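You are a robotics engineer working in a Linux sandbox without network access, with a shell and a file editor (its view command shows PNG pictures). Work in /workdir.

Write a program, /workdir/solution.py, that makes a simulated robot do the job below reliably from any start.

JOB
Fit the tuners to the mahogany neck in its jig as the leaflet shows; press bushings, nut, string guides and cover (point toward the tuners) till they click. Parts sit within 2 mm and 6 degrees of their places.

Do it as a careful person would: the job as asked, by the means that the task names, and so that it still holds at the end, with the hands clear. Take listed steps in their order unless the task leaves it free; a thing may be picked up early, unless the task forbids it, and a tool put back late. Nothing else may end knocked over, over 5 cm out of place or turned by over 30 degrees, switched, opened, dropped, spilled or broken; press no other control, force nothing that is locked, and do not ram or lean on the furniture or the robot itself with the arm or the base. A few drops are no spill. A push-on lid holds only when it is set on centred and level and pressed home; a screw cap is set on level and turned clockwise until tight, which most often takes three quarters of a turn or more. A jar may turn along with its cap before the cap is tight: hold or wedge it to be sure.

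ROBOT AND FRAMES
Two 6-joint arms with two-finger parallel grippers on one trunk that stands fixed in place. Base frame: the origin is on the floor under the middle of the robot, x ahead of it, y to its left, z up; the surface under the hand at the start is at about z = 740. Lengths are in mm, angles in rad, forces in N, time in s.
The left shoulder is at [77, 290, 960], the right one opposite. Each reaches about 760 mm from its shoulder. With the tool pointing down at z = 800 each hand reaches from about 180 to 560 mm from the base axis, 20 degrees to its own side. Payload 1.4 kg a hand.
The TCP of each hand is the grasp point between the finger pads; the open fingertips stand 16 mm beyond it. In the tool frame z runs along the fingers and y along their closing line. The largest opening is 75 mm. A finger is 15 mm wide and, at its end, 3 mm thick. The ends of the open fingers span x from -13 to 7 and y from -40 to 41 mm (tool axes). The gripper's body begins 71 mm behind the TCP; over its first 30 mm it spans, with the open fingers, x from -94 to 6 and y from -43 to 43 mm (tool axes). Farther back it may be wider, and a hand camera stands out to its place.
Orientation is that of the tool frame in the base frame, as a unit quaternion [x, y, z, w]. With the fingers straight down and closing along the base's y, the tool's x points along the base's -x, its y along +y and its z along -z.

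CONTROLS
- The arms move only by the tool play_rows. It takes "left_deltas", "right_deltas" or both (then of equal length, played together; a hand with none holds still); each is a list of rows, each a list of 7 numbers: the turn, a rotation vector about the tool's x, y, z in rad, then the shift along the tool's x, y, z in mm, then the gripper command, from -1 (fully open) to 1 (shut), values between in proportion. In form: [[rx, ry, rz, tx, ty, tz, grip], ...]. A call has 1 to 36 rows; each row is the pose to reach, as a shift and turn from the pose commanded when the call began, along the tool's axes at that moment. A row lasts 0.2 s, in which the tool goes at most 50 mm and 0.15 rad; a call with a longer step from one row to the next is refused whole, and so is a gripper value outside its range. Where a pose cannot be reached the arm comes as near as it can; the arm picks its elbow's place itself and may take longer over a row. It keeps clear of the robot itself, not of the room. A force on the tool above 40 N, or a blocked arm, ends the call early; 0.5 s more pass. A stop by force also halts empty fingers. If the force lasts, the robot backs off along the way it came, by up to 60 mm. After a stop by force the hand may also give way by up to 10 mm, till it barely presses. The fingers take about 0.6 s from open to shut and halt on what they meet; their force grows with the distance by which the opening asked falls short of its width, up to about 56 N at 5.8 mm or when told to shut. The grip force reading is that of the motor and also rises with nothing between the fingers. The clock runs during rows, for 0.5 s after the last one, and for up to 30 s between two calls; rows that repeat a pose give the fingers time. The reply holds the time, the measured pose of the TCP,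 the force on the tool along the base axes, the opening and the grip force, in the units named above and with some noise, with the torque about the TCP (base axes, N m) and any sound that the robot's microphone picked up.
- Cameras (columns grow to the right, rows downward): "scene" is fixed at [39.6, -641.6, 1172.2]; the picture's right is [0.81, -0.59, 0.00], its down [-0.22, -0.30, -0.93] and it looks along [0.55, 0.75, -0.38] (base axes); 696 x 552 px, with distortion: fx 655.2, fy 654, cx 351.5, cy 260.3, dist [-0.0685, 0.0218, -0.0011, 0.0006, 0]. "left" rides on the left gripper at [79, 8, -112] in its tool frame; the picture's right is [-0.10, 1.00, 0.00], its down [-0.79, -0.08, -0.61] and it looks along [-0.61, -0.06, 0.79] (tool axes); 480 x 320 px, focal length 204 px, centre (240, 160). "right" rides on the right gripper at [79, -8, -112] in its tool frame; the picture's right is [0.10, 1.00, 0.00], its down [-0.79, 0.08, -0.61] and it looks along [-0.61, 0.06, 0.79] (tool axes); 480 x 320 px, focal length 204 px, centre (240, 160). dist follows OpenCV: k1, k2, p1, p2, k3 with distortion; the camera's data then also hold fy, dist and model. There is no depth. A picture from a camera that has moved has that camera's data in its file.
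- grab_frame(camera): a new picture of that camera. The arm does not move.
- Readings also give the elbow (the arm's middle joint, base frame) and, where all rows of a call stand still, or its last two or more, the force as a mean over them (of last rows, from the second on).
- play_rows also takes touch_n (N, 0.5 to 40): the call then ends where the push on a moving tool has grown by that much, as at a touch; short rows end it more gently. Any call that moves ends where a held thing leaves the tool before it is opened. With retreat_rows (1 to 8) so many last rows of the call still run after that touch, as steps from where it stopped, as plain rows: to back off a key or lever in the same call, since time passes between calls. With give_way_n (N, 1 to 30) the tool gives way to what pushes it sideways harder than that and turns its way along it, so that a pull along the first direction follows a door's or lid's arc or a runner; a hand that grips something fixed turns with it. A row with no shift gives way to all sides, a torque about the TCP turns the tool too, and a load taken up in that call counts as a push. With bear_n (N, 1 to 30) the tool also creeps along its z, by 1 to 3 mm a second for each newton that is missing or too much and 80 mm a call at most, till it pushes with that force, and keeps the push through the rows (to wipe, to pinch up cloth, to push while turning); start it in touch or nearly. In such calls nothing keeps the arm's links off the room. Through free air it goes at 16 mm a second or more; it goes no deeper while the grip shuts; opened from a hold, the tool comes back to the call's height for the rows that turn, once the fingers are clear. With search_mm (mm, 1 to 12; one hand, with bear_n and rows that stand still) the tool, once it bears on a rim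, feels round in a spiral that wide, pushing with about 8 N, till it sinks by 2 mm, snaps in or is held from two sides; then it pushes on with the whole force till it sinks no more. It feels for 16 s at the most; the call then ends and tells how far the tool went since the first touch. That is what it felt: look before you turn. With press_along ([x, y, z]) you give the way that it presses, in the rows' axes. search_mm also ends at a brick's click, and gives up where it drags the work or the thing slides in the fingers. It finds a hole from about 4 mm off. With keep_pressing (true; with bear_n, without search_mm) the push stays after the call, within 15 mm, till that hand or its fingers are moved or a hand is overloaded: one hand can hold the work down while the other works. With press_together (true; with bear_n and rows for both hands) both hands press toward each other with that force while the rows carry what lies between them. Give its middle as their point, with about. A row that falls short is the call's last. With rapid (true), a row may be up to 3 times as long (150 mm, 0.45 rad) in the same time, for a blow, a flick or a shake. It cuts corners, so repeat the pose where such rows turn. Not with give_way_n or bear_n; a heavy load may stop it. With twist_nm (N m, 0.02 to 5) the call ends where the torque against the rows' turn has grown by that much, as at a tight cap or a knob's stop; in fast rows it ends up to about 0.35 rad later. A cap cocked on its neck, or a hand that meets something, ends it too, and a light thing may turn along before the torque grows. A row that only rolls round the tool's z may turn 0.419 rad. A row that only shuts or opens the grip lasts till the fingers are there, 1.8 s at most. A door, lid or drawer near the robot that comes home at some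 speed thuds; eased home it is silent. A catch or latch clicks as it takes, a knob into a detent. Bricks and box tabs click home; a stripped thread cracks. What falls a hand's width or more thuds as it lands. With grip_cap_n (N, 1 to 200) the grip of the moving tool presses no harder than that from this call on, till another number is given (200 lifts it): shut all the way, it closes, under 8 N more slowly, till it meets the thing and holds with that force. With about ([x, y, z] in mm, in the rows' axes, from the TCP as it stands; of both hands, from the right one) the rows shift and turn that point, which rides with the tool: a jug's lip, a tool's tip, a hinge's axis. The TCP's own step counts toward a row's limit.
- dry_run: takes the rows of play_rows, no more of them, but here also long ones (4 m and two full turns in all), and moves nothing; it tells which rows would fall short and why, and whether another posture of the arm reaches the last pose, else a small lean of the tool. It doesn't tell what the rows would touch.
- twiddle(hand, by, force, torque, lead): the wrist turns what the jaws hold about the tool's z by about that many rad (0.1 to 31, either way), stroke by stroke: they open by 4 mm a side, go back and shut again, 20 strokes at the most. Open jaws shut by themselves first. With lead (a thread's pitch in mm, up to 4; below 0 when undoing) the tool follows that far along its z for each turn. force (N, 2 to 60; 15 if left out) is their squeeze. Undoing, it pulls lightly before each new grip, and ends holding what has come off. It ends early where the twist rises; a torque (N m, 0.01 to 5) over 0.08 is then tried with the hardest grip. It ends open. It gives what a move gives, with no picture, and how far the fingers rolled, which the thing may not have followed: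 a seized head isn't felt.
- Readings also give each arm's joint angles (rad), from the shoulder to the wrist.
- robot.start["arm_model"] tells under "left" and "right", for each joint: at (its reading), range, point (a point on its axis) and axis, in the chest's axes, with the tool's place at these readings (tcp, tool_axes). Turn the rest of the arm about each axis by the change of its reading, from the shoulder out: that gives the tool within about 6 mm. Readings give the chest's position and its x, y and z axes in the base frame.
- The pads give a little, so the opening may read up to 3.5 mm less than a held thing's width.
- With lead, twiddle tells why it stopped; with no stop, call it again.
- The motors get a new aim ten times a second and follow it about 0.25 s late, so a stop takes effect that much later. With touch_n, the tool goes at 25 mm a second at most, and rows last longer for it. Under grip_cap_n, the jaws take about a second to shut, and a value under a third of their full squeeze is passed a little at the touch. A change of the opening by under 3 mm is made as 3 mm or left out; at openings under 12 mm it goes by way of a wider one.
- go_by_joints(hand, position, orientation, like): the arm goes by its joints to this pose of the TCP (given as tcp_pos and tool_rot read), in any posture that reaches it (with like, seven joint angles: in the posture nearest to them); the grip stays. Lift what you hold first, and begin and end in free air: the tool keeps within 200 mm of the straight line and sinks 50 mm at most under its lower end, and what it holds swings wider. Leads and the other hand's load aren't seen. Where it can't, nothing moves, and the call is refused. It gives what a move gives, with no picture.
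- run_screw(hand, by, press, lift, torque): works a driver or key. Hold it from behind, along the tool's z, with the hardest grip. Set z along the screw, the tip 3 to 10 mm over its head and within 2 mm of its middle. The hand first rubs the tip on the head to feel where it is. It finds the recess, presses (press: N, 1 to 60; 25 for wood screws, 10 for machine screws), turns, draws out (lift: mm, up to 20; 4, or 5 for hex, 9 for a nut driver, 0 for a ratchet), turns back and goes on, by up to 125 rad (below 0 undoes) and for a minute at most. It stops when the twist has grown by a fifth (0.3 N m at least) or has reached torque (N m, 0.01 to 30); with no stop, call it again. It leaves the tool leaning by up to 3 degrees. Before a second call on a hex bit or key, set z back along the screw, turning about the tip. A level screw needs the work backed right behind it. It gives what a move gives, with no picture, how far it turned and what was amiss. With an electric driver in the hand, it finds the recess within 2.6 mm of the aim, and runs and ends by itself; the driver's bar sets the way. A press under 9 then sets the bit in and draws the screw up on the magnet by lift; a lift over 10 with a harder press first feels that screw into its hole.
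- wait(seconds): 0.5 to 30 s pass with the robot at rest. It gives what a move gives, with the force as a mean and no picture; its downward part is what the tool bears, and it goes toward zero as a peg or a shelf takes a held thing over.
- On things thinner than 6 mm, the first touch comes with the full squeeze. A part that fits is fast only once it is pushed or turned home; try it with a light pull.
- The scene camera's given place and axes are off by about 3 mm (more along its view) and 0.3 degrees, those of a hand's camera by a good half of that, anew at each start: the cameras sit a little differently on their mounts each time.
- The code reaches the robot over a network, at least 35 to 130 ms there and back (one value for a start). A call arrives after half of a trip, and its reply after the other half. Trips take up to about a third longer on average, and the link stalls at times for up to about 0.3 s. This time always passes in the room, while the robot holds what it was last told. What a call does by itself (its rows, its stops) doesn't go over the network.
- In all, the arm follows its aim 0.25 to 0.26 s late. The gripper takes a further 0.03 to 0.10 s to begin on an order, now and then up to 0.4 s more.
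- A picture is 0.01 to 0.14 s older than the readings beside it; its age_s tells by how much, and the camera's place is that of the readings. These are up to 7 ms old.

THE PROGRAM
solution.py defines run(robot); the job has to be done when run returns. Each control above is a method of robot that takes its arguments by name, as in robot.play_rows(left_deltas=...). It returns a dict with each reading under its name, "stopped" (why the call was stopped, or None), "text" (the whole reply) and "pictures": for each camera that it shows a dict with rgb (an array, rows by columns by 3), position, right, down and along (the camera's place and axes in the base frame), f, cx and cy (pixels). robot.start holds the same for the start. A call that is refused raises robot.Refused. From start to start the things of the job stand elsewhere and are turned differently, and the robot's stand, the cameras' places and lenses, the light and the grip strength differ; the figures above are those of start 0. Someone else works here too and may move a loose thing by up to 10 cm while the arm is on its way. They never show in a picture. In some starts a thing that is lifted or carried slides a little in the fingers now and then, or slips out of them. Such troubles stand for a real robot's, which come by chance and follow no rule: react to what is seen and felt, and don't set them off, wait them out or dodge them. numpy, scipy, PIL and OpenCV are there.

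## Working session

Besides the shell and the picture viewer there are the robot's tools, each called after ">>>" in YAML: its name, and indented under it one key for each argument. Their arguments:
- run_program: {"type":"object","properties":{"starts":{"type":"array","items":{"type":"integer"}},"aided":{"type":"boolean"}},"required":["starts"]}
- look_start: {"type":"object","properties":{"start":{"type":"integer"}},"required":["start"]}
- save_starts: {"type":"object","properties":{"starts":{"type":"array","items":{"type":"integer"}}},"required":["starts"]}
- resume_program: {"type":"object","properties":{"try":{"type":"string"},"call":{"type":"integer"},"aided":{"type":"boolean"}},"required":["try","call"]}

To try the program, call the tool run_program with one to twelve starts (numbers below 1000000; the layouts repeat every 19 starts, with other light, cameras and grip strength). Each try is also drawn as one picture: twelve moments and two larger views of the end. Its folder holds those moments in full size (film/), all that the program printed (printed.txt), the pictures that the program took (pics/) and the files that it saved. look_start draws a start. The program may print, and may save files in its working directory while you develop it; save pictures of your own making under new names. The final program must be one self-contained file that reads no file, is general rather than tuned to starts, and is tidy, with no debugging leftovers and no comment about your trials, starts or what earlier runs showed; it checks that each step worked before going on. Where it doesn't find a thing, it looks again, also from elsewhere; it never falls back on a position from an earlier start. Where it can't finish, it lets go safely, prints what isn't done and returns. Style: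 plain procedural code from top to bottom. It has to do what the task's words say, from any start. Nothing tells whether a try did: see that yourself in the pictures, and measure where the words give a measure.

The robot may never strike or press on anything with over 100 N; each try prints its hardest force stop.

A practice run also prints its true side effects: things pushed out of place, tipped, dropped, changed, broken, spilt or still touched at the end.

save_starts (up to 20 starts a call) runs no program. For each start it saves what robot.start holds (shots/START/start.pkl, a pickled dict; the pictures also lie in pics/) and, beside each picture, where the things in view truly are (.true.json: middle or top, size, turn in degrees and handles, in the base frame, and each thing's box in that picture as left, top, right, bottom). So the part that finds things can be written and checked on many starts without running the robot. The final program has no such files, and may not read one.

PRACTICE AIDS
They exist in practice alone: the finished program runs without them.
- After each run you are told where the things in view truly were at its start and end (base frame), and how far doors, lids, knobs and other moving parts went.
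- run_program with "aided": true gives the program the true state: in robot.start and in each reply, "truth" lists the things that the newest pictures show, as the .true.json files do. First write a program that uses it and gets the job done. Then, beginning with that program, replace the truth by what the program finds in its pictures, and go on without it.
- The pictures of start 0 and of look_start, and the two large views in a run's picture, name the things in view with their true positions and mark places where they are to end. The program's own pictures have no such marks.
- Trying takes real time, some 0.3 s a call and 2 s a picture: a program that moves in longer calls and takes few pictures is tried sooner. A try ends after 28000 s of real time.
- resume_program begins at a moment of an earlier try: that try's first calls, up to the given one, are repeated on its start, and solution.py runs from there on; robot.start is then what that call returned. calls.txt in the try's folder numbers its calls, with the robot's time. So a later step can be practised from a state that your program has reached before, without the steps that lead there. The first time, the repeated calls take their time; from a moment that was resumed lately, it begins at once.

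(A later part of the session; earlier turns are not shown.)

```bash
cd /workdir && cat src/j_neck.py src/k_fit.py src/z_run.py
```

```text
# ---------------------------------------------------------------- the neck

NECK_WEIGHT, NECK_BALANCE, NECK_LEVEL, POST_TOP = 4.0, 255.0, 770.3, 796.6


def neck_grip(start, goal):
    """The left tool's pose on the neck; it leans toward the robot as far as the reach demands."""
    choices = np.array([(yaw, pitch, lean) for yaw in (-90, 90) for pitch in range(-20, 31, 5) for lean in range(0, 37, 3)]) * DEG
    grips = np.array([pose(turn(-Y * lean) @ pointing_down(yaw, pitch), (0, NECK_BALANCE, 16 + 7 * lean)) for yaw, pitch, lean in choices])
    costs = 8 * choices[:, 2] ** 2 + 3 * (choices[:, 1] - 0.1) ** 2
    for frame, weight in ((start, 0.3), (shifted(start, 45 * Z), 0.3), (goal, 1), (shifted(goal, 45 * Z), 0.3)):
        costs += weight * (reach_cost("left", frame @ grips) + body_cost(frame @ grips))
    if costs.min() == np.inf:
        raise Setback("the neck is out of reach")
    note("neckgrip", choice=choices[costs.argmin()] / DEG, cost=costs.min())
    return grips[costs.argmin()]


def neck_goal(lift=0.0):
    return S.body["jig"] @ pose(position=(NECK_LEVEL + lift) * Z)


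def neck_offsets(goal):
    """How far the neck's head, its middle and its heel are from where this pose has them."""
    points = np.outer([0, NECK_BALANCE, NECK_END], Y)
    return apply(S.body["neck"], points) - apply(goal, points)


def neck_is_down(across):
    head, middle, _ = neck_offsets(neck_goal())
    return max(length(head[:2]), length(middle[:2])) < across and max(abs(head[2]), abs(middle[2])) < 1.5


def neck_is_on_posts():
    head = neck_offsets(neck_goal())[0]
    return length(head[:2]) < 4 and head[2] < POST_TOP - NECK_LEVEL - 3.5


def see_neck():
    """Measures where the neck lies, by views of its head and of its middle."""
    disturb("neck", [0.003, 0.02, 0.005, 1.5, 1.5, 1], NECK_BALANCE * Y)
    disturb("jig", [0, 0, 0.001, 0.4, 0.4, 0], 240 * Y)
    map_obstacles()
    views = [view for y, count in ((20, 2), (330, 1)) for view in close_views((S.body["neck"] @ [0, y, 20, 1])[:3], 40, count)]
    note("neck", views=views, off=list(neck_offsets(neck_goal())), neck=dg(S.body["neck"]), jig=dg(S.body["jig"]), truth_=trf("neck"))
    if sum(view.neck_matches for view in views) < 90:
        raise Setback("the neck isn't where it was")


def see_carried_neck(hands, doubt):
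    """Measures how the neck hangs in the left hand."""
    held = S.arm["left"].held
    expect_body("neck", tool_pose("left") @ held.frame, doubt * np.array([0.004, 0.02, 0.004, 0.7, 0.7, 0.7]), NECK_BALANCE * Y)
    before = S.body["neck"]
    views = [look(hand) for hand in hands]
    note("carried", views=views, change=twist_between(before, S.body["neck"]), off=list(neck_offsets(neck_goal())), roll=dg(S.body["neck"])[1] / DEG)
    held.frame = inverse(tool_pose("left")) @ S.body["neck"]


def steer_neck(lift, across, tries):
    """Nudges the carried neck until it is level and in line at this height over its place."""
    held = S.arm["left"].held
    for _ in range(tries):
        head, middle, heel = neck_offsets(neck_goal(lift))
        if max(length(head[:2]), abs(middle[0]) / 1.3) < across and abs(head[2]) < 1.2 and abs(heel[2]) < 2.5:
            return True
        nudge("left", neck_goal(lift) @ inverse(held.frame), (held.frame @ [0, 80, 0, 1])[:3], [170, 60, 200])
        see_carried_neck(HANDS, 0.6)
    return False


def grasp_neck():
    arm, grip = S.arm["left"], neck_grip(S.body["neck"], neck_goal())
    tool = S.body["neck"] @ grip
    arm.grip = 1 - 70 / 37.5
    travel("left", shifted(tool, -45 * tool[:3, 2]))
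    look("left")
    tool = S.body["neck"] @ grip
    glide("left", shifted(tool, -12 * tool[:3, 2]), 8)
    settle("left", tool, 1.5, 2, 4, np.zeros(3), pace=5)
    set_fingers("left", 0)
    note("shut", miss=twist_between(tool, tool_pose("left")), width=arm.width)
    arm.held = Record(kind="neck", frame=inverse(tool_pose("left")) @ S.body["neck"], width=48)
    check_grip("left")
    see_carried_neck(["left"], 3)
    bear("left", NECK_WEIGHT)
    see_carried_neck(["left"], 3)


def release_neck():
    arm = S.arm["left"]
    bear("left", 0.0)
    arm.held = None
    set_fingers("left", 66)
    tool = tool_pose("left")
    glide("left", shifted(tool, -45 * tool[:3, 2]), 8)


def carry_neck(frame, pace):
    if glide("left", frame @ inverse(S.arm["left"].held.frame), pace)["stopped"]:
        raise Setback("the neck met something on its way")
    see_carried_neck(["left"], 3)


def mount_neck():
    """Puts the neck on the tuners' posts, or sets it straight if it is on them."""
    clear = POST_TOP - NECK_LEVEL
    if not S.arm["left"].held:
        see_neck()
        if neck_is_down(1.3):
            return
        grasp_neck()
    if not neck_is_on_posts():
        carry_neck(shifted(S.body["neck"], 28 * Z), 6)
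        carry_neck(pose(neck_goal()[:3, :3], np.r_[S.body["neck"][:2, 3] * 0.85, POST_TOP + 20]), 8)
        carry_neck(neck_goal(clear + 18), 10)
    travel("right", viewpoint("right", neck_goal(clear + 24)[:3, 3] - 15 * Y, 195, steepness=12 * DEG)[0])
    see_carried_neck(HANDS, 2)
    for _ in range(5):
        if not neck_is_on_posts():
            steer_neck(clear + 6, 1.3, 4)
            steer_neck(clear + 2.5, 0.7, 6)
            steer_neck(clear - 7, 0, 1)
    if not neck_is_on_posts():
        raise Setback("the posts don't enter the neck's holes")
    steer_neck(8, 1.2, 4)
    steer_neck(3.5, 0.6, 8)
    steer_neck(-1, 0, 1)
    release_neck()
    see_neck()
    if not neck_is_down(1.3):
        raise Setback("the neck doesn't lie true")


# ---------------------------------------------------------------- the push fits

def neck_is_mounted():
    """Drops the landmarks that the neck now hides, and takes the tuners to stand in its holes."""
    points = S.marks[:, :3]
    hidden_now = (S.marks[:, 16] == list(BODY_STATE).index("jig")) & (points[:, 2] > 760)
    S.marks = S.marks[~hidden_now]
    for part in S.parts:
        if part.fitted:
            x, y = min(POSTS, key=lambda post: length(part.frame[:2, 3] - post))
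            part.frame[:2, 3] = apply(S.body["neck"], np.array([[x, y, 0.0]]))[0, :2]


def on_neck(x, y, z):
    return S.body["neck"] @ pose(position=(x, y, z))


# For each push fit: how far above home the part first meets its place, how far above home it is let go
# (0 if it is pressed home while held), the height of the face to press on, and the fingers' opening for that.
FITS = {"bushing": Record(entry=18.2, release=4.5, face=9.0, opening=9.0),
        "nut": Record(entry=6.0, release=0.0, face=9.6, opening=0.0),
        "cover": Record(entry=6.1, release=3.0, face=8.95, opening=0.0),
        "guide": Record(entry=6.4, release=0.0, face=15.8, opening=0.0)}
FORCES = (5, 10, 15, 20, 24, 28)


def pressing_poses(top):
    """Tool poses with the fingertips' lowest edge on a point, and where that edge is in the tool."""
    choices = np.array([(yaw, pitch) for yaw in range(0, 360, 10) for pitch in range(10, 41, 5)]) * DEG
    rotations, edge = np.array([pointing_down(yaw, pitch) for yaw, pitch in choices]), np.array([-4.8, 0, 16])
    return pose(rotations, top - rotations @ edge), edge


def press_home(part):
    """Presses on a part that stands in its place until it clicks, with the hand turned another way each time."""
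    fit, clicks, tried = FITS[part.kind], S.clicks, []
    for _ in range(8):
        map_obstacles(part)
        local = inverse(S.body["neck"]) @ part.frame
        tools, edge = pressing_poses((part.frame @ [0, 0, fit.face, 1])[:3])
        costs = {hand: pose_cost(hand, tools, fit.opening) - 0.5 * (hand == S.active) for hand in HANDS}
        for hand, tool in tried:
            costs[hand] += 1.5 * np.exp(-(length(tools[:, :3, 0] - tool[:3, 0]) / 0.6) ** 2)
        hand = min(HANDS, key=lambda each: costs[each].min())
        tool = tools[costs[hand].argmin()]
        tried.append((hand, tool))
        note("pressplan", hand=hand, cost=costs[hand].min(), yaw=costs[hand].argmin() // 7 * 10, pitch=costs[hand].argmin() % 7 * 5 + 10)
        S.arm[hand].grip = 1 - 25 / 37.5
        travel(hand, shifted(tool, 24 * Z))
        set_fingers(hand, fit.opening)
        settle(hand, shifted(tool, 12 * Z), 1.5, 2, 3, edge, pace=5)
        look(hand)
        tool = shifted(tool, (S.body["neck"] @ local - part.frame)[:3, 3])
        for _ in range(3):
            settle(hand, shifted(tool, 3 * Z), 0.7, 1.5, 4, edge)
            settle(hand, tool, 0, 0, 1, edge)
            if length(miss_of(hand, tool, edge)[:2]) < 1.1:
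                break
        note("touch", view=look(hand), part=part, miss=miss_of(hand, tool, edge))
        press(hand, edge, FORCES)
        glide(hand, shifted(tool, 22 * Z), 6)
        set_fingers(hand, 25)
        jolt()
        if S.clicks > clicks:
            return
    part.fitted, part.lodged = False, True
    raise Setback(f"the {part.kind} doesn't click")


def jolt():
    """Allows that a press has shifted the neck and the jig a little."""
    for name in ("neck", "jig"):
        disturb(name, [0, 0, 0.001, 0.4, 0.4, 0], 240 * Y)


def insert(kind, place):
    """Brings a loose part to its place on the neck and lets it go there, pressed home if the grip allows."""
    fit = FITS[kind]
    hand = fetch(kind, shifted(on_neck(*place), fit.release * Z))
    checkpoint()
    goal = hold_over(hand, equal_goals(kind, shifted(on_neck(*place), fit.release * Z)), fit.entry - fit.release + 7)
    goal = pose(goal[:3, :3], on_neck(*place)[:3, 3])
    depth = min(6, fit.entry - fit.release)
    lower_into(hand, shifted(goal, (fit.entry - depth) * Z), depth)
    bring(hand, shifted(goal, fit.release * Z), 3, 1.5, 2)
    if not fit.release:
        note("inhand", view=look(hand), part=Record(kind=kind, frame=tool_pose(hand) @ S.arm[hand].held.frame))
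        press(hand, (S.arm[hand].held.frame @ [0, 0, fit.face / 2, 1])[:3], FORCES)
    part = let_go(hand)
    jolt()
    return part, goal


def fit_part(kind, place):
    clicks = S.clicks
    part, goal = insert(kind, place)
    checkpoint()
    confirm(part, goal, 3.0, 2.0, -1.5, 3.5, 9 * DEG)
    if S.clicks == clicks:
        press_home(part)
    confirm(part, goal, 1.5, 2.0, -1.5, 1.5, 6 * DEG)


# ---------------------------------------------------------------- the job

def free_hands():
    """Leaves both hands open and up, setting down any small part that they still hold."""
    for hand, arm in S.arm.items():
        if arm.held and arm.held.kind != "neck":
            rise(hand)
            set_aside(hand)
        if not arm.held:
            if arm.grip > 0.6:
                set_fingers(hand, 22)
            rise(hand)


def accomplish(task, kind, step, *details):
    """Takes a step of the job, and takes it afresh after each setback."""
    for _ in range(10):
        try:
            free_hands()
            take_stock(kind)
            return step(*details)
        except (Setback, S.robot.Refused) as trouble:
            print(f"{task}: {trouble}")
            note("setback", trouble=trouble)
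    raise Setback(f"{task} didn't work out")
```

```bash
cd /workdir && cat src/e_motion.py src/f_survey.py
```

```text
# ---------------------------------------------------------------- moving the arms

STIFFNESS = np.array([80, 80, 80, 10, 10, 10]) * 1e3  # of the joints, in N mm a rad
PARKED = {"left": pose(pointing_down(0.6), (250, 500, 930)), "right": pose(pointing_down(-0.6), (250, -520, 930))}


def other(hand):
    return HANDS[hand == "left"]


def reach_cost(hand, tools):
    """How awkward these tool poses are for the arm; infinite where it can't take them."""
    angles = joint_angles(hand, shifted(tools, S.origin))
    offsets = S.state[ARM_STATE[hand]][:6]
    room = np.minimum(angles - offsets - LOWER, UPPER - angles + offsets).min(-1)
    cost = 5 * np.maximum(1.55 - angles[..., 2], 0) ** 2 + 12 * np.maximum(0.3 - room, 0) ** 2
    return np.where((room > 0.06) & (angles[..., 2] > 0.62), cost, np.inf)


def with_lag(hand, reading, angles, lag):
    """The command that lies ahead of a reading by these joint angles, and by those that bear the load."""
    axes, points, frame = joint_axes(hand, angles)
    strain = np.cross(axes, reading[:3, 3] - points)[:, 2] * S.arm[hand].load / STIFFNESS
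    return joint_axes(hand, angles + lag + strain)[2] @ inverse(frame) @ reading


def rows_for(hand, start, commands):
    steps = inverse(start) @ np.array(commands)
    turns = turn_of(steps)
    for before, vector in zip(turns, turns[1:]):
        if length(vector - before) > np.pi:
            vector -= 2 * np.pi * unit(vector)
    return np.c_[turns, steps[:, :3, 3], np.full(len(steps), S.arm[hand].grip)].tolist()


def play(hand, rows, **options):
    """Plays rows, counts the clicks that are heard, and notices when a part leaves the fingers."""
    reply = S.robot.play_rows(**{hand + "_deltas": rows}, **options)
    take_readings(reply)
    S.clicks += any(sound in line for line in reply["text"].splitlines() if "heard" in line for sound in ("snap", "click"))
    if reply["stopped"]:
        S.arm[hand].lag, S.arm[hand].windup = np.zeros(6), np.zeros(6)
    for each in HANDS:
        check_grip(each)
    return reply


def check_grip(hand):
    arm = S.arm[hand]
    if arm.held and not max(arm.held.width - 4.5, 2.5) < arm.width < arm.held.width + 2.5:
        note("lost", width=arm.width, at=tool_pose(hand)[:3, 3])
        kind, arm.held, S.missed_at = arm.held.kind, None, tool_pose(hand)[:3, 3]
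        raise Setback(f"the {kind} isn't in the fingers as it should be")


def friction_band(angles):
    """How far each joint trails its command while it turns; the shoulder's friction grows with its load."""
    spread = UPPER_ARM * np.sin(angles[1]) + FOREARM * np.sin(angles[1] + angles[2] - ELBOW_BEND)
    return np.array([0.004, 0.004 + 2.4e-5 * spread, 0.0085, 0.0065, 0.006, 0.005])


def follow(hand, readings, **options):
    """Leads the arm through these readings, allowing for the friction in its joints.

    arm.lag tells where each joint's command stands in the band within which the joint sticks,
    and arm.windup how far it has gone beyond that while the tool was held up.
    """
    arm = S.arm[hand]
    path = joint_angles(hand, np.array([arm.reading, *readings]))
    path = np.where(np.isnan(path), arm.angles, path)
    start, commands = with_lag(hand, arm.reading, path[0], arm.lag + arm.windup), []
    for reading, before, angles in zip(readings, path, path[1:]):
        pull = np.clip(abs(angles - before) / 0.001 - 0.3, 0, 1)
        arm.lag = arm.lag + pull * (np.sign(angles - before) * friction_band(angles) - arm.lag)
        commands.append(with_lag(hand, reading, angles, arm.lag))
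    arm.windup = np.zeros(6)
    return play(hand, rows_for(hand, start, commands), **options)


def jacobian(hand, point):
    """The twist about a point of the tool that each joint makes."""
    arm = S.arm[hand]
    axes, points, _ = joint_axes(hand, arm.angles)
    lever = (arm.reading @ np.r_[point, 1])[:3] - points
    return np.c_[axes, np.cross(axes, lever)].T


def nudge(hand, tool, point=12 * Z, stiffness=70.0, pace=3.0, **options):
    """A small move that brings a point of the tool to its place, at the cost of a slight turn.

    Turning a joint backward is unsure, so joints that would have to are left out where others can do the job.
    """
    arm, now = S.arm[hand], tool_pose(hand)
    miss = twist_between(now @ pose(position=point), tool @ pose(position=point))
    weights = np.r_[np.broadcast_to(stiffness, 3), 1, 1, 1]
    slopes, band = jacobian(hand, point) * weights[:, None], friction_band(arm.angles)
    best = (np.inf, None)
    for used in np.ndindex((2,) * 6):
        active = slopes * used
        step = np.linalg.solve(active.T @ active + 400 * np.eye(6), active.T @ (weights * miss))
        doubt = (0.14 * abs(np.sign(step) * band - arm.lag) + 0.0003) * used
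        cost = np.sum((weights * miss - active @ step) ** 2) + np.sum((slopes * doubt) ** 2) + 400 * step @ step
        best = min(best, (cost, step), key=lambda option: option[0])
    step, start, angles = best[1], arm.reading, arm.angles
    edge = np.where(step != 0, np.sign(step) * band, arm.lag)
    lag = arm.lag + 0.8 * (edge - arm.lag)
    count, unwound = int(length(miss[3:]) / pace) + 1, arm.windup * (miss[5] > 0.5)
    commands = [with_lag(hand, start, angles, lag + step * (k + 1) / count) for k in range(count)]
    reply = play(hand, rows_for(hand, with_lag(hand, start, angles, arm.lag + unwound), commands), **options)
    moved = arm.angles - angles
    note("nudge", ask=(step * 1e3).round().astype(int).tolist(), cmd=((lag + step - arm.lag - unwound) * 1e3).round().astype(int).tolist(), got=(moved * 1e3).round().astype(int).tolist())
    if not reply["stopped"]:
        ahead = lag + step - moved
        arm.lag = np.where((moved * step > 0) & (abs(moved) > 0.0015), edge, np.clip(ahead, -band, band))
        held_up = slopes[5] @ (moved - step) > min(1.0, -0.6 * miss[5]) and miss[5] < -0.5
        arm.windup = (arm.windup - unwound + ahead - arm.lag) * held_up
    return reply


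def press(hand, point, forces):
    """Pushes straight down through a point of the tool, harder each time, until something clicks.

    Each joint is wound up by just the torque that it has to bear, so that the soft wrist doesn't fold.
    """
    arm = S.arm[hand]
    start, angles, strain = arm.reading, arm.angles, -jacobian(hand, point)[5] / STIFFNESS
    command, clicks = with_lag(hand, start, angles, arm.lag + arm.windup), S.clicks
    for force in forces:
        target = with_lag(hand, start, angles, arm.lag + force * strain)
        reply = play(hand, rows_for(hand, command, straight(command, target, 6) + [target] * 2))
        command = target
        note("press", force=force, read=arm.force, moved=twist_between(start @ pose(position=point), arm.reading @ pose(position=point)))
        if S.clicks > clicks or reply["stopped"]:
            break
    if not reply["stopped"]:
        play(hand, rows_for(hand, command, straight(command, start, 10)))
    arm.lag, arm.windup = np.zeros(6), np.zeros(6)


def bear(hand, load):
    """Winds the joints up to carry this weight."""
    arm = S.arm[hand]
    before = with_lag(hand, arm.reading, arm.angles, arm.lag)
    arm.load = load
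    play(hand, rows_for(hand, before, straight(before, with_lag(hand, arm.reading, arm.angles, arm.lag), 3)))


def straight(start, end, pace):
    twist = twist_between(start, end)
    count = int(max(length(twist[3:]) / pace, length(twist[:3]) / min(0.1, pace / 100))) + 1
    return [twisted(start, twist * k / count) for k in range(1, count + 1)]


def glide(hand, tool, pace=20.0, **options):
    """Moves the tool straight to a pose, at so many mm a row."""
    readings = straight(S.arm[hand].reading, reading_for(hand, tool), pace)
    for first in range(0, len(readings), 36):
        reply = follow(hand, readings[first:first + 36], **options)
        if reply["stopped"]:
            break
    return reply


def miss_of(hand, tool, point=12 * Z):
    """How far a point of the tool is from where it would be in this pose."""
    return (tool @ np.r_[point, 1] - tool_pose(hand) @ np.r_[point, 1])[:3]


def settle(hand, tool, across=0.8, along=1.0, tries=3, point=12 * Z, **options):
    """Nudges the tool until its point is so near its place, sideways and in height."""
    for _ in range(tries):
        miss = miss_of(hand, tool, point)
        if length(miss[:2]) < across and abs(miss[2]) < along:
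            return True
        stopped = nudge(hand, tool, point, **options)["stopped"]
        note("settle", miss=miss_of(hand, tool, point), across=across, q3=S.arm[hand].angles[2])
        if stopped:
            break
    miss = miss_of(hand, tool, point)
    return length(miss[:2]) < across and abs(miss[2]) < along


def clear_height():
    """The height at which the tool, with what it holds, passes over all that is on the bench."""
    kinds = [arm.held.kind for arm in S.arm.values() if arm.held]
    return 895.0 if "neck" in kinds else 838.0 if kinds and not kinds[0].endswith("tuner") else 850.0


def rise(hand):
    """Lifts the tool, drawing it toward the shoulder where the arm is too short."""
    tool = tool_pose(hand)
    if tool[2, 3] < clear_height() - 8:
        glide(hand, above(hand, tool, clear_height()))


def above(hand, tool, height):
    """The nearest pose at this height over a tool pose that the arm can take."""
    inward = unit((np.array([60, 300 * SIDE[hand], 0]) - S.origin - tool[:3, 3]) * [1, 1, 0])
    lifted = shifted(tool, Z * max(height - tool[2, 3], 0))
    options = np.array([twisted(lifted, np.r_[np.cross(Z, inward) * lean, inward * back])
                        for back in (0, 10, 25, 50) for lean in (0, 0.1, 0.2, 0.35)])
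    return options[np.argmin(np.minimum(reach_cost(hand, options), 50) + 0.3 * np.arange(len(options)))]


def sweep(hand, tool, pace=30.0):
    """Swings the arm through free air by its joints, never lower than on a straight line."""
    arm, goal = S.arm[hand], reading_for(hand, tool)
    start, end = arm.angles, joint_angles(hand, goal)
    if np.isnan(end).any():
        raise Setback(f"a place is out of the {hand} arm's reach")
    shares = np.linspace(0, 1, 41)
    path = np.array([joint_axes(hand, start + share * (end - start))[2] for share in shares])
    misfit = twist_between(path[0], arm.reading), twist_between(path[-1], goal)
    path = np.array([twisted(step, (1 - share) * misfit[0] + share * misfit[1]) for step, share in zip(path, shares)])
    path[:, 2, 3] = np.maximum(path[:, 2, 3], np.linspace(path[0, 2, 3], path[-1, 2, 3], 41))
    effort = np.maximum(length(np.diff(path[:, :3, 3], axis=0)) / pace, length(turn_of(inverse(path[:-1]) @ path[1:])) / (pace / 260))
    effort = np.r_[0, np.cumsum(effort + 1e-9)]
    count = int(effort[-1]) + 1
    places = np.interp(np.arange(1, count + 1) * effort[-1] / count, effort, np.arange(41))
    readings = [twisted(path[k], (place - k) * twist_between(path[k], path[k + 1]))
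                for place, k in zip(places, np.minimum(places.astype(int), 39))]
    for first in range(0, count, 24):
        if follow(hand, readings[first:first + 24])["stopped"]:
            raise Setback(f"the {hand} arm was stopped on its way")


def park(hand):
    if length(S.arm[hand].reading[:3, 3] - PARKED[hand][:3, 3]) > 60 and not S.arm[hand].held:
        rise(hand)
        sweep(hand, shifted(PARKED[hand], -S.origin))


def travel(hand, tool, pace=30.0):
    """Takes the tool up, across and down to a pose, with the other arm out of the way."""
    park(other(hand))
    S.active = hand
    rise(hand)
    sweep(hand, above(hand, tool, clear_height()), pace)
    for _ in range(2):
        if length(miss_of(hand, tool)) > 5 and glide(hand, tool, pace * 2 / 3)["stopped"]:
            raise Setback(f"the {hand} hand was stopped")
    if length(miss_of(hand, tool)) > 10:
        raise Setback(f"the {hand} hand didn't get to its place")


def can_reach(hand, tools):
    """Asks the robot whether the arm gets through these poses without meeting the robot's body."""
    arm, readings = S.arm[hand], [reading_for(hand, tool) for tool in tools]
    end = joint_angles(hand, readings[0])
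    if np.isnan(end).any():
        return False
    park(other(hand))
    way = np.array([joint_axes(hand, angles)[2] for angles in np.linspace(arm.angles, end, 6)[1:-1]])
    way[:, 2, 3] = np.maximum(way[:, 2, 3], np.linspace(arm.reading[2, 3], readings[0][2, 3], 6)[1:-1])
    reply = S.robot.dry_run(**{hand + "_deltas": rows_for(hand, arm.reading, [*way, *readings])})
    return "fall short" not in reply["text"]


def set_fingers(hand, width, **options):
    """Opens or shuts the fingers to a width; 0 shuts them with force."""
    S.arm[hand].grip = float(np.clip(1 - width / 37.5, -1, 1))
    return play(hand, [[0, 0, 0, 0, 0, 0, S.arm[hand].grip]] * 2, **options)


def viewpoint(hand, target, distance, yaw=None, steepness=18 * DEG):
    """A tool pose from which the camera sees the target from this far, well ahead of the fingers."""
    outward = target + S.origin - [60, 300 * SIDE[hand], 0]
    wanted = np.arctan2(outward[1], outward[0]) if yaw is None else yaw
    options, costs = [], []
    for swing in np.arange(-90, 91, 15) * DEG:
        for pitch in np.arange(-20, 41, 10) * DEG:
            rotation = pointing_down(wanted + swing, pitch)
            sight = rotation @ [-np.sin(steepness), 0, np.cos(steepness)]
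            options.append(pose(rotation, target - distance * sight - rotation @ S.arm[hand].mount[:3, 3]))
            costs.append(abs(swing) + 2 * abs(pitch))
    options = np.array(options)
    options[:, 2, 3] = np.maximum(options[:, 2, 3], 825)
    nearness = np.maximum(170 - (options @ S.arm[hand].mount)[:, 0, 3] - S.origin[0], 0) / 20
    costs = costs + reach_cost(hand, options) + nearness
    return options[np.argmin(costs)], np.min(costs)


# ---------------------------------------------------------------- getting to know the bench

def view_of(hand, target, distance, **options):
    tool, cost = viewpoint(hand, np.array(target, float), distance, **options)
    if np.isinf(cost):
        raise Setback(f"the {hand} camera can't get there")
    travel(hand, tool)
    return look(hand)


def nest_sides_found(view):
    """How many of the nest's sides lie in the picture just where they should."""
    marks = outline_marks("jig", "nest", rectangle(*SLABS["nest"][1:]), 4)
    error, found = match_marks(view, view.camera, marks[:, :3], marks[:, 3:6], marks, np.full(len(marks), 3.0))
    return sum(np.mean((found & (abs(error) < 1))[marks[:, 3:6] @ way > 0.9]) > 0.35 for way in (X, Y, -X, -Y))


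def find_nest(hand, first):
    """Looks for the nest, centres the camera on it and ties the arm to the bench."""
    for guess in ((0, 0), (0, 0), (-100, -100), (-100, 100), (100, 100), (100, -100)):
        target = np.r_[guess, 762.0]
        for _ in range(4):
            travel(hand, viewpoint(hand, target, 290, steepness=15 * DEG)[0])
            view = snap(hand)
            middle = nest_in(view)
            if middle is None or length(middle[:2] - target[:2]) < 35:
                break
            target[:2] = middle[:2]
        if middle is None:
            continue
        if first:
            S.origin = S.origin + middle
            view.camera = shifted(view.camera, -middle)
        saved = S.state.copy(), S.spread.copy(), dict(S.body)
        if nest_sides_found(anchor(view)) == 4:
            return view
        S.state, S.spread, S.body = saved
    raise Setback("the nest wasn't found")


def measure_fingers(hand):
    """Sees the fingers against the bench at three openings."""
    shots = []
    for width in (75, 45, 20):
        set_fingers(hand, width)
        shots.append((snap(hand), S.arm[hand].width))
    fit_fingers(hand, shots)


SURVEY = {"right": [(0, -110), (-130, -150), (-130, -270), (0, -260), (130, -270), (130, -140), (120, 20), (-130, -30)],
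          "left": [(130, 130), (130, 300), (110, 460), (0, 480), (-130, 450), (-130, 330), (-130, 210), (-130, 90)]}
BENCH_AREAS = (((TABLE_FRONT, 80), (-90, 540)), ((TABLE_FRONT, 210), (-350, -90)))


def find_neck(views):
    """Finds the neck on its cradle by its post holes and fret markers."""
    dots = [(0, y, FINGERBOARD_TOP) for y in (187.5, 245.3, 297, 343, 452.5, 481.3, 506.5)]
    points, signs = np.array([(x, y, HEAD_TOP) for x, y in POSTS] + dots), np.r_[[-1] * 6, [1] * 7]
    guesses = np.array([(x, y, yaw) for x in range(90, 180, 2) for y in range(-50, 40, 2) for yaw in np.arange(-5, 5.1, 0.5) * DEG])
    frames = pose(turn(np.outer(guesses[:, 2], Z)), np.c_[guesses[:, :2], np.full(len(guesses), 764)])
    places, score = apply(frames, points).astype(np.float32), 0
    for view in views:
        light = view.tone[..., 2]
        blobs = (cv2.GaussianBlur(light, (0, 0), 1.5) - cv2.GaussianBlur(light, (0, 0), 5)) * (view.mask == 0)
        pixels, depth = project(view.camera, places)
        score = score + np.sum(sample(blobs, pixels) * signs * (depth > 20), 1)
    S.cradle, S.neck_known = frames[score.argmax()], True
    expect_body("neck", S.cradle, [0.002, 0.005, 0.01, 1.5, 1.5, 1.0])
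    S.marks = np.vstack([bench_marks(), neck_marks()])


def survey():
    """Ties both arms to the bench, and finds the neck and the loose parts."""
    S.shapes, S.parts, S.cradle, S.neck_known = part_shapes(), [], None, False
    S.grips, S.missed_at, S.searches, views = part_grips(), None, 0, []
    expect_bench()
    for hand in ("right", "left"):
        views.append(find_nest(hand, hand == "right"))
        measure_fingers(hand)
        views += [view_of(hand, (x, y, 750), 210) for x, y in SURVEY[hand]]
    views = [view for view in views if view.matches > 40]
    find_neck(views)
    map_ground()
    for area in BENCH_AREAS:
        S.parts += find_parts(views, area, known=S.parts)
    return views


def overview(targets, distance):
    """Pictures of these places on the bench, each by the hand that gets there most easily."""
    costs = [{hand: viewpoint(hand, np.r_[target, 750.0], distance)[1] + 0.004 * length(target + S.origin[:2] - [200, 300 * SIDE[hand]])
              for hand in HANDS} for target in targets]
    views = []
    for hand in sorted(HANDS, key=lambda each: each != S.active):
        for target, cost in zip(targets, costs):
            tool = viewpoint(hand, np.r_[target, 750.0], distance)[0]
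            if hand == min(cost, key=cost.get) and cost[hand] < np.inf and can_reach(hand, [tool]):
                travel(hand, tool)
                views.append(look(hand))
    return views


def recount(views, area):
    """Strikes off the loose parts that have left an area, and adds those that are new in it."""
    map_ground()
    for part in [part for part in S.parts if not part.fitted]:
        showing = views_on(views, middle_of(part))
        if showing and all(low < at < high for at, (low, high) in zip(middle_of(part), area)):
            seen = refit(part.kind, showing, part.frame, np.eye(3), [0.01, 0.01, 0.02, 1, 1, 0.1])
            if seen.colour < 0.1:
                S.parts.remove(part)
    found = find_parts(views, area, known=S.parts)
    S.parts += found
    note("recount", views=views, found=found)


def take_stock(kind):
    """Looks round the place where a part went missing, and all over if none of this kind is at hand."""
    if S.missed_at is not None:
        x, y = np.clip(S.missed_at[:2], [-90, -280], [110, 480])
        S.missed_at = None
        corners = [(x + i * 55, y + j * 55) for i, j in ((-1, -1), (1, -1), (1, 1), (-1, 1))]
        recount(overview(np.array(corners), 210), ((max(x - 140, TABLE_FRONT), min(x + 140, 215)), (max(y - 140, -400), min(y + 140, 620))))
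    if kind in S.shapes and not any(part.kind == kind and not part.fitted for part in S.parts):
        S.searches += 1
        targets = np.array(SURVEY["right"] + SURVEY["left"] + [(0, 0), (0, 160), (0, 320)]) + 45 * np.sin(S.searches * np.array([2.1, 1.3]))
        recount(overview(targets, 190), ((TABLE_FRONT, 215), (-400, 620)))
```

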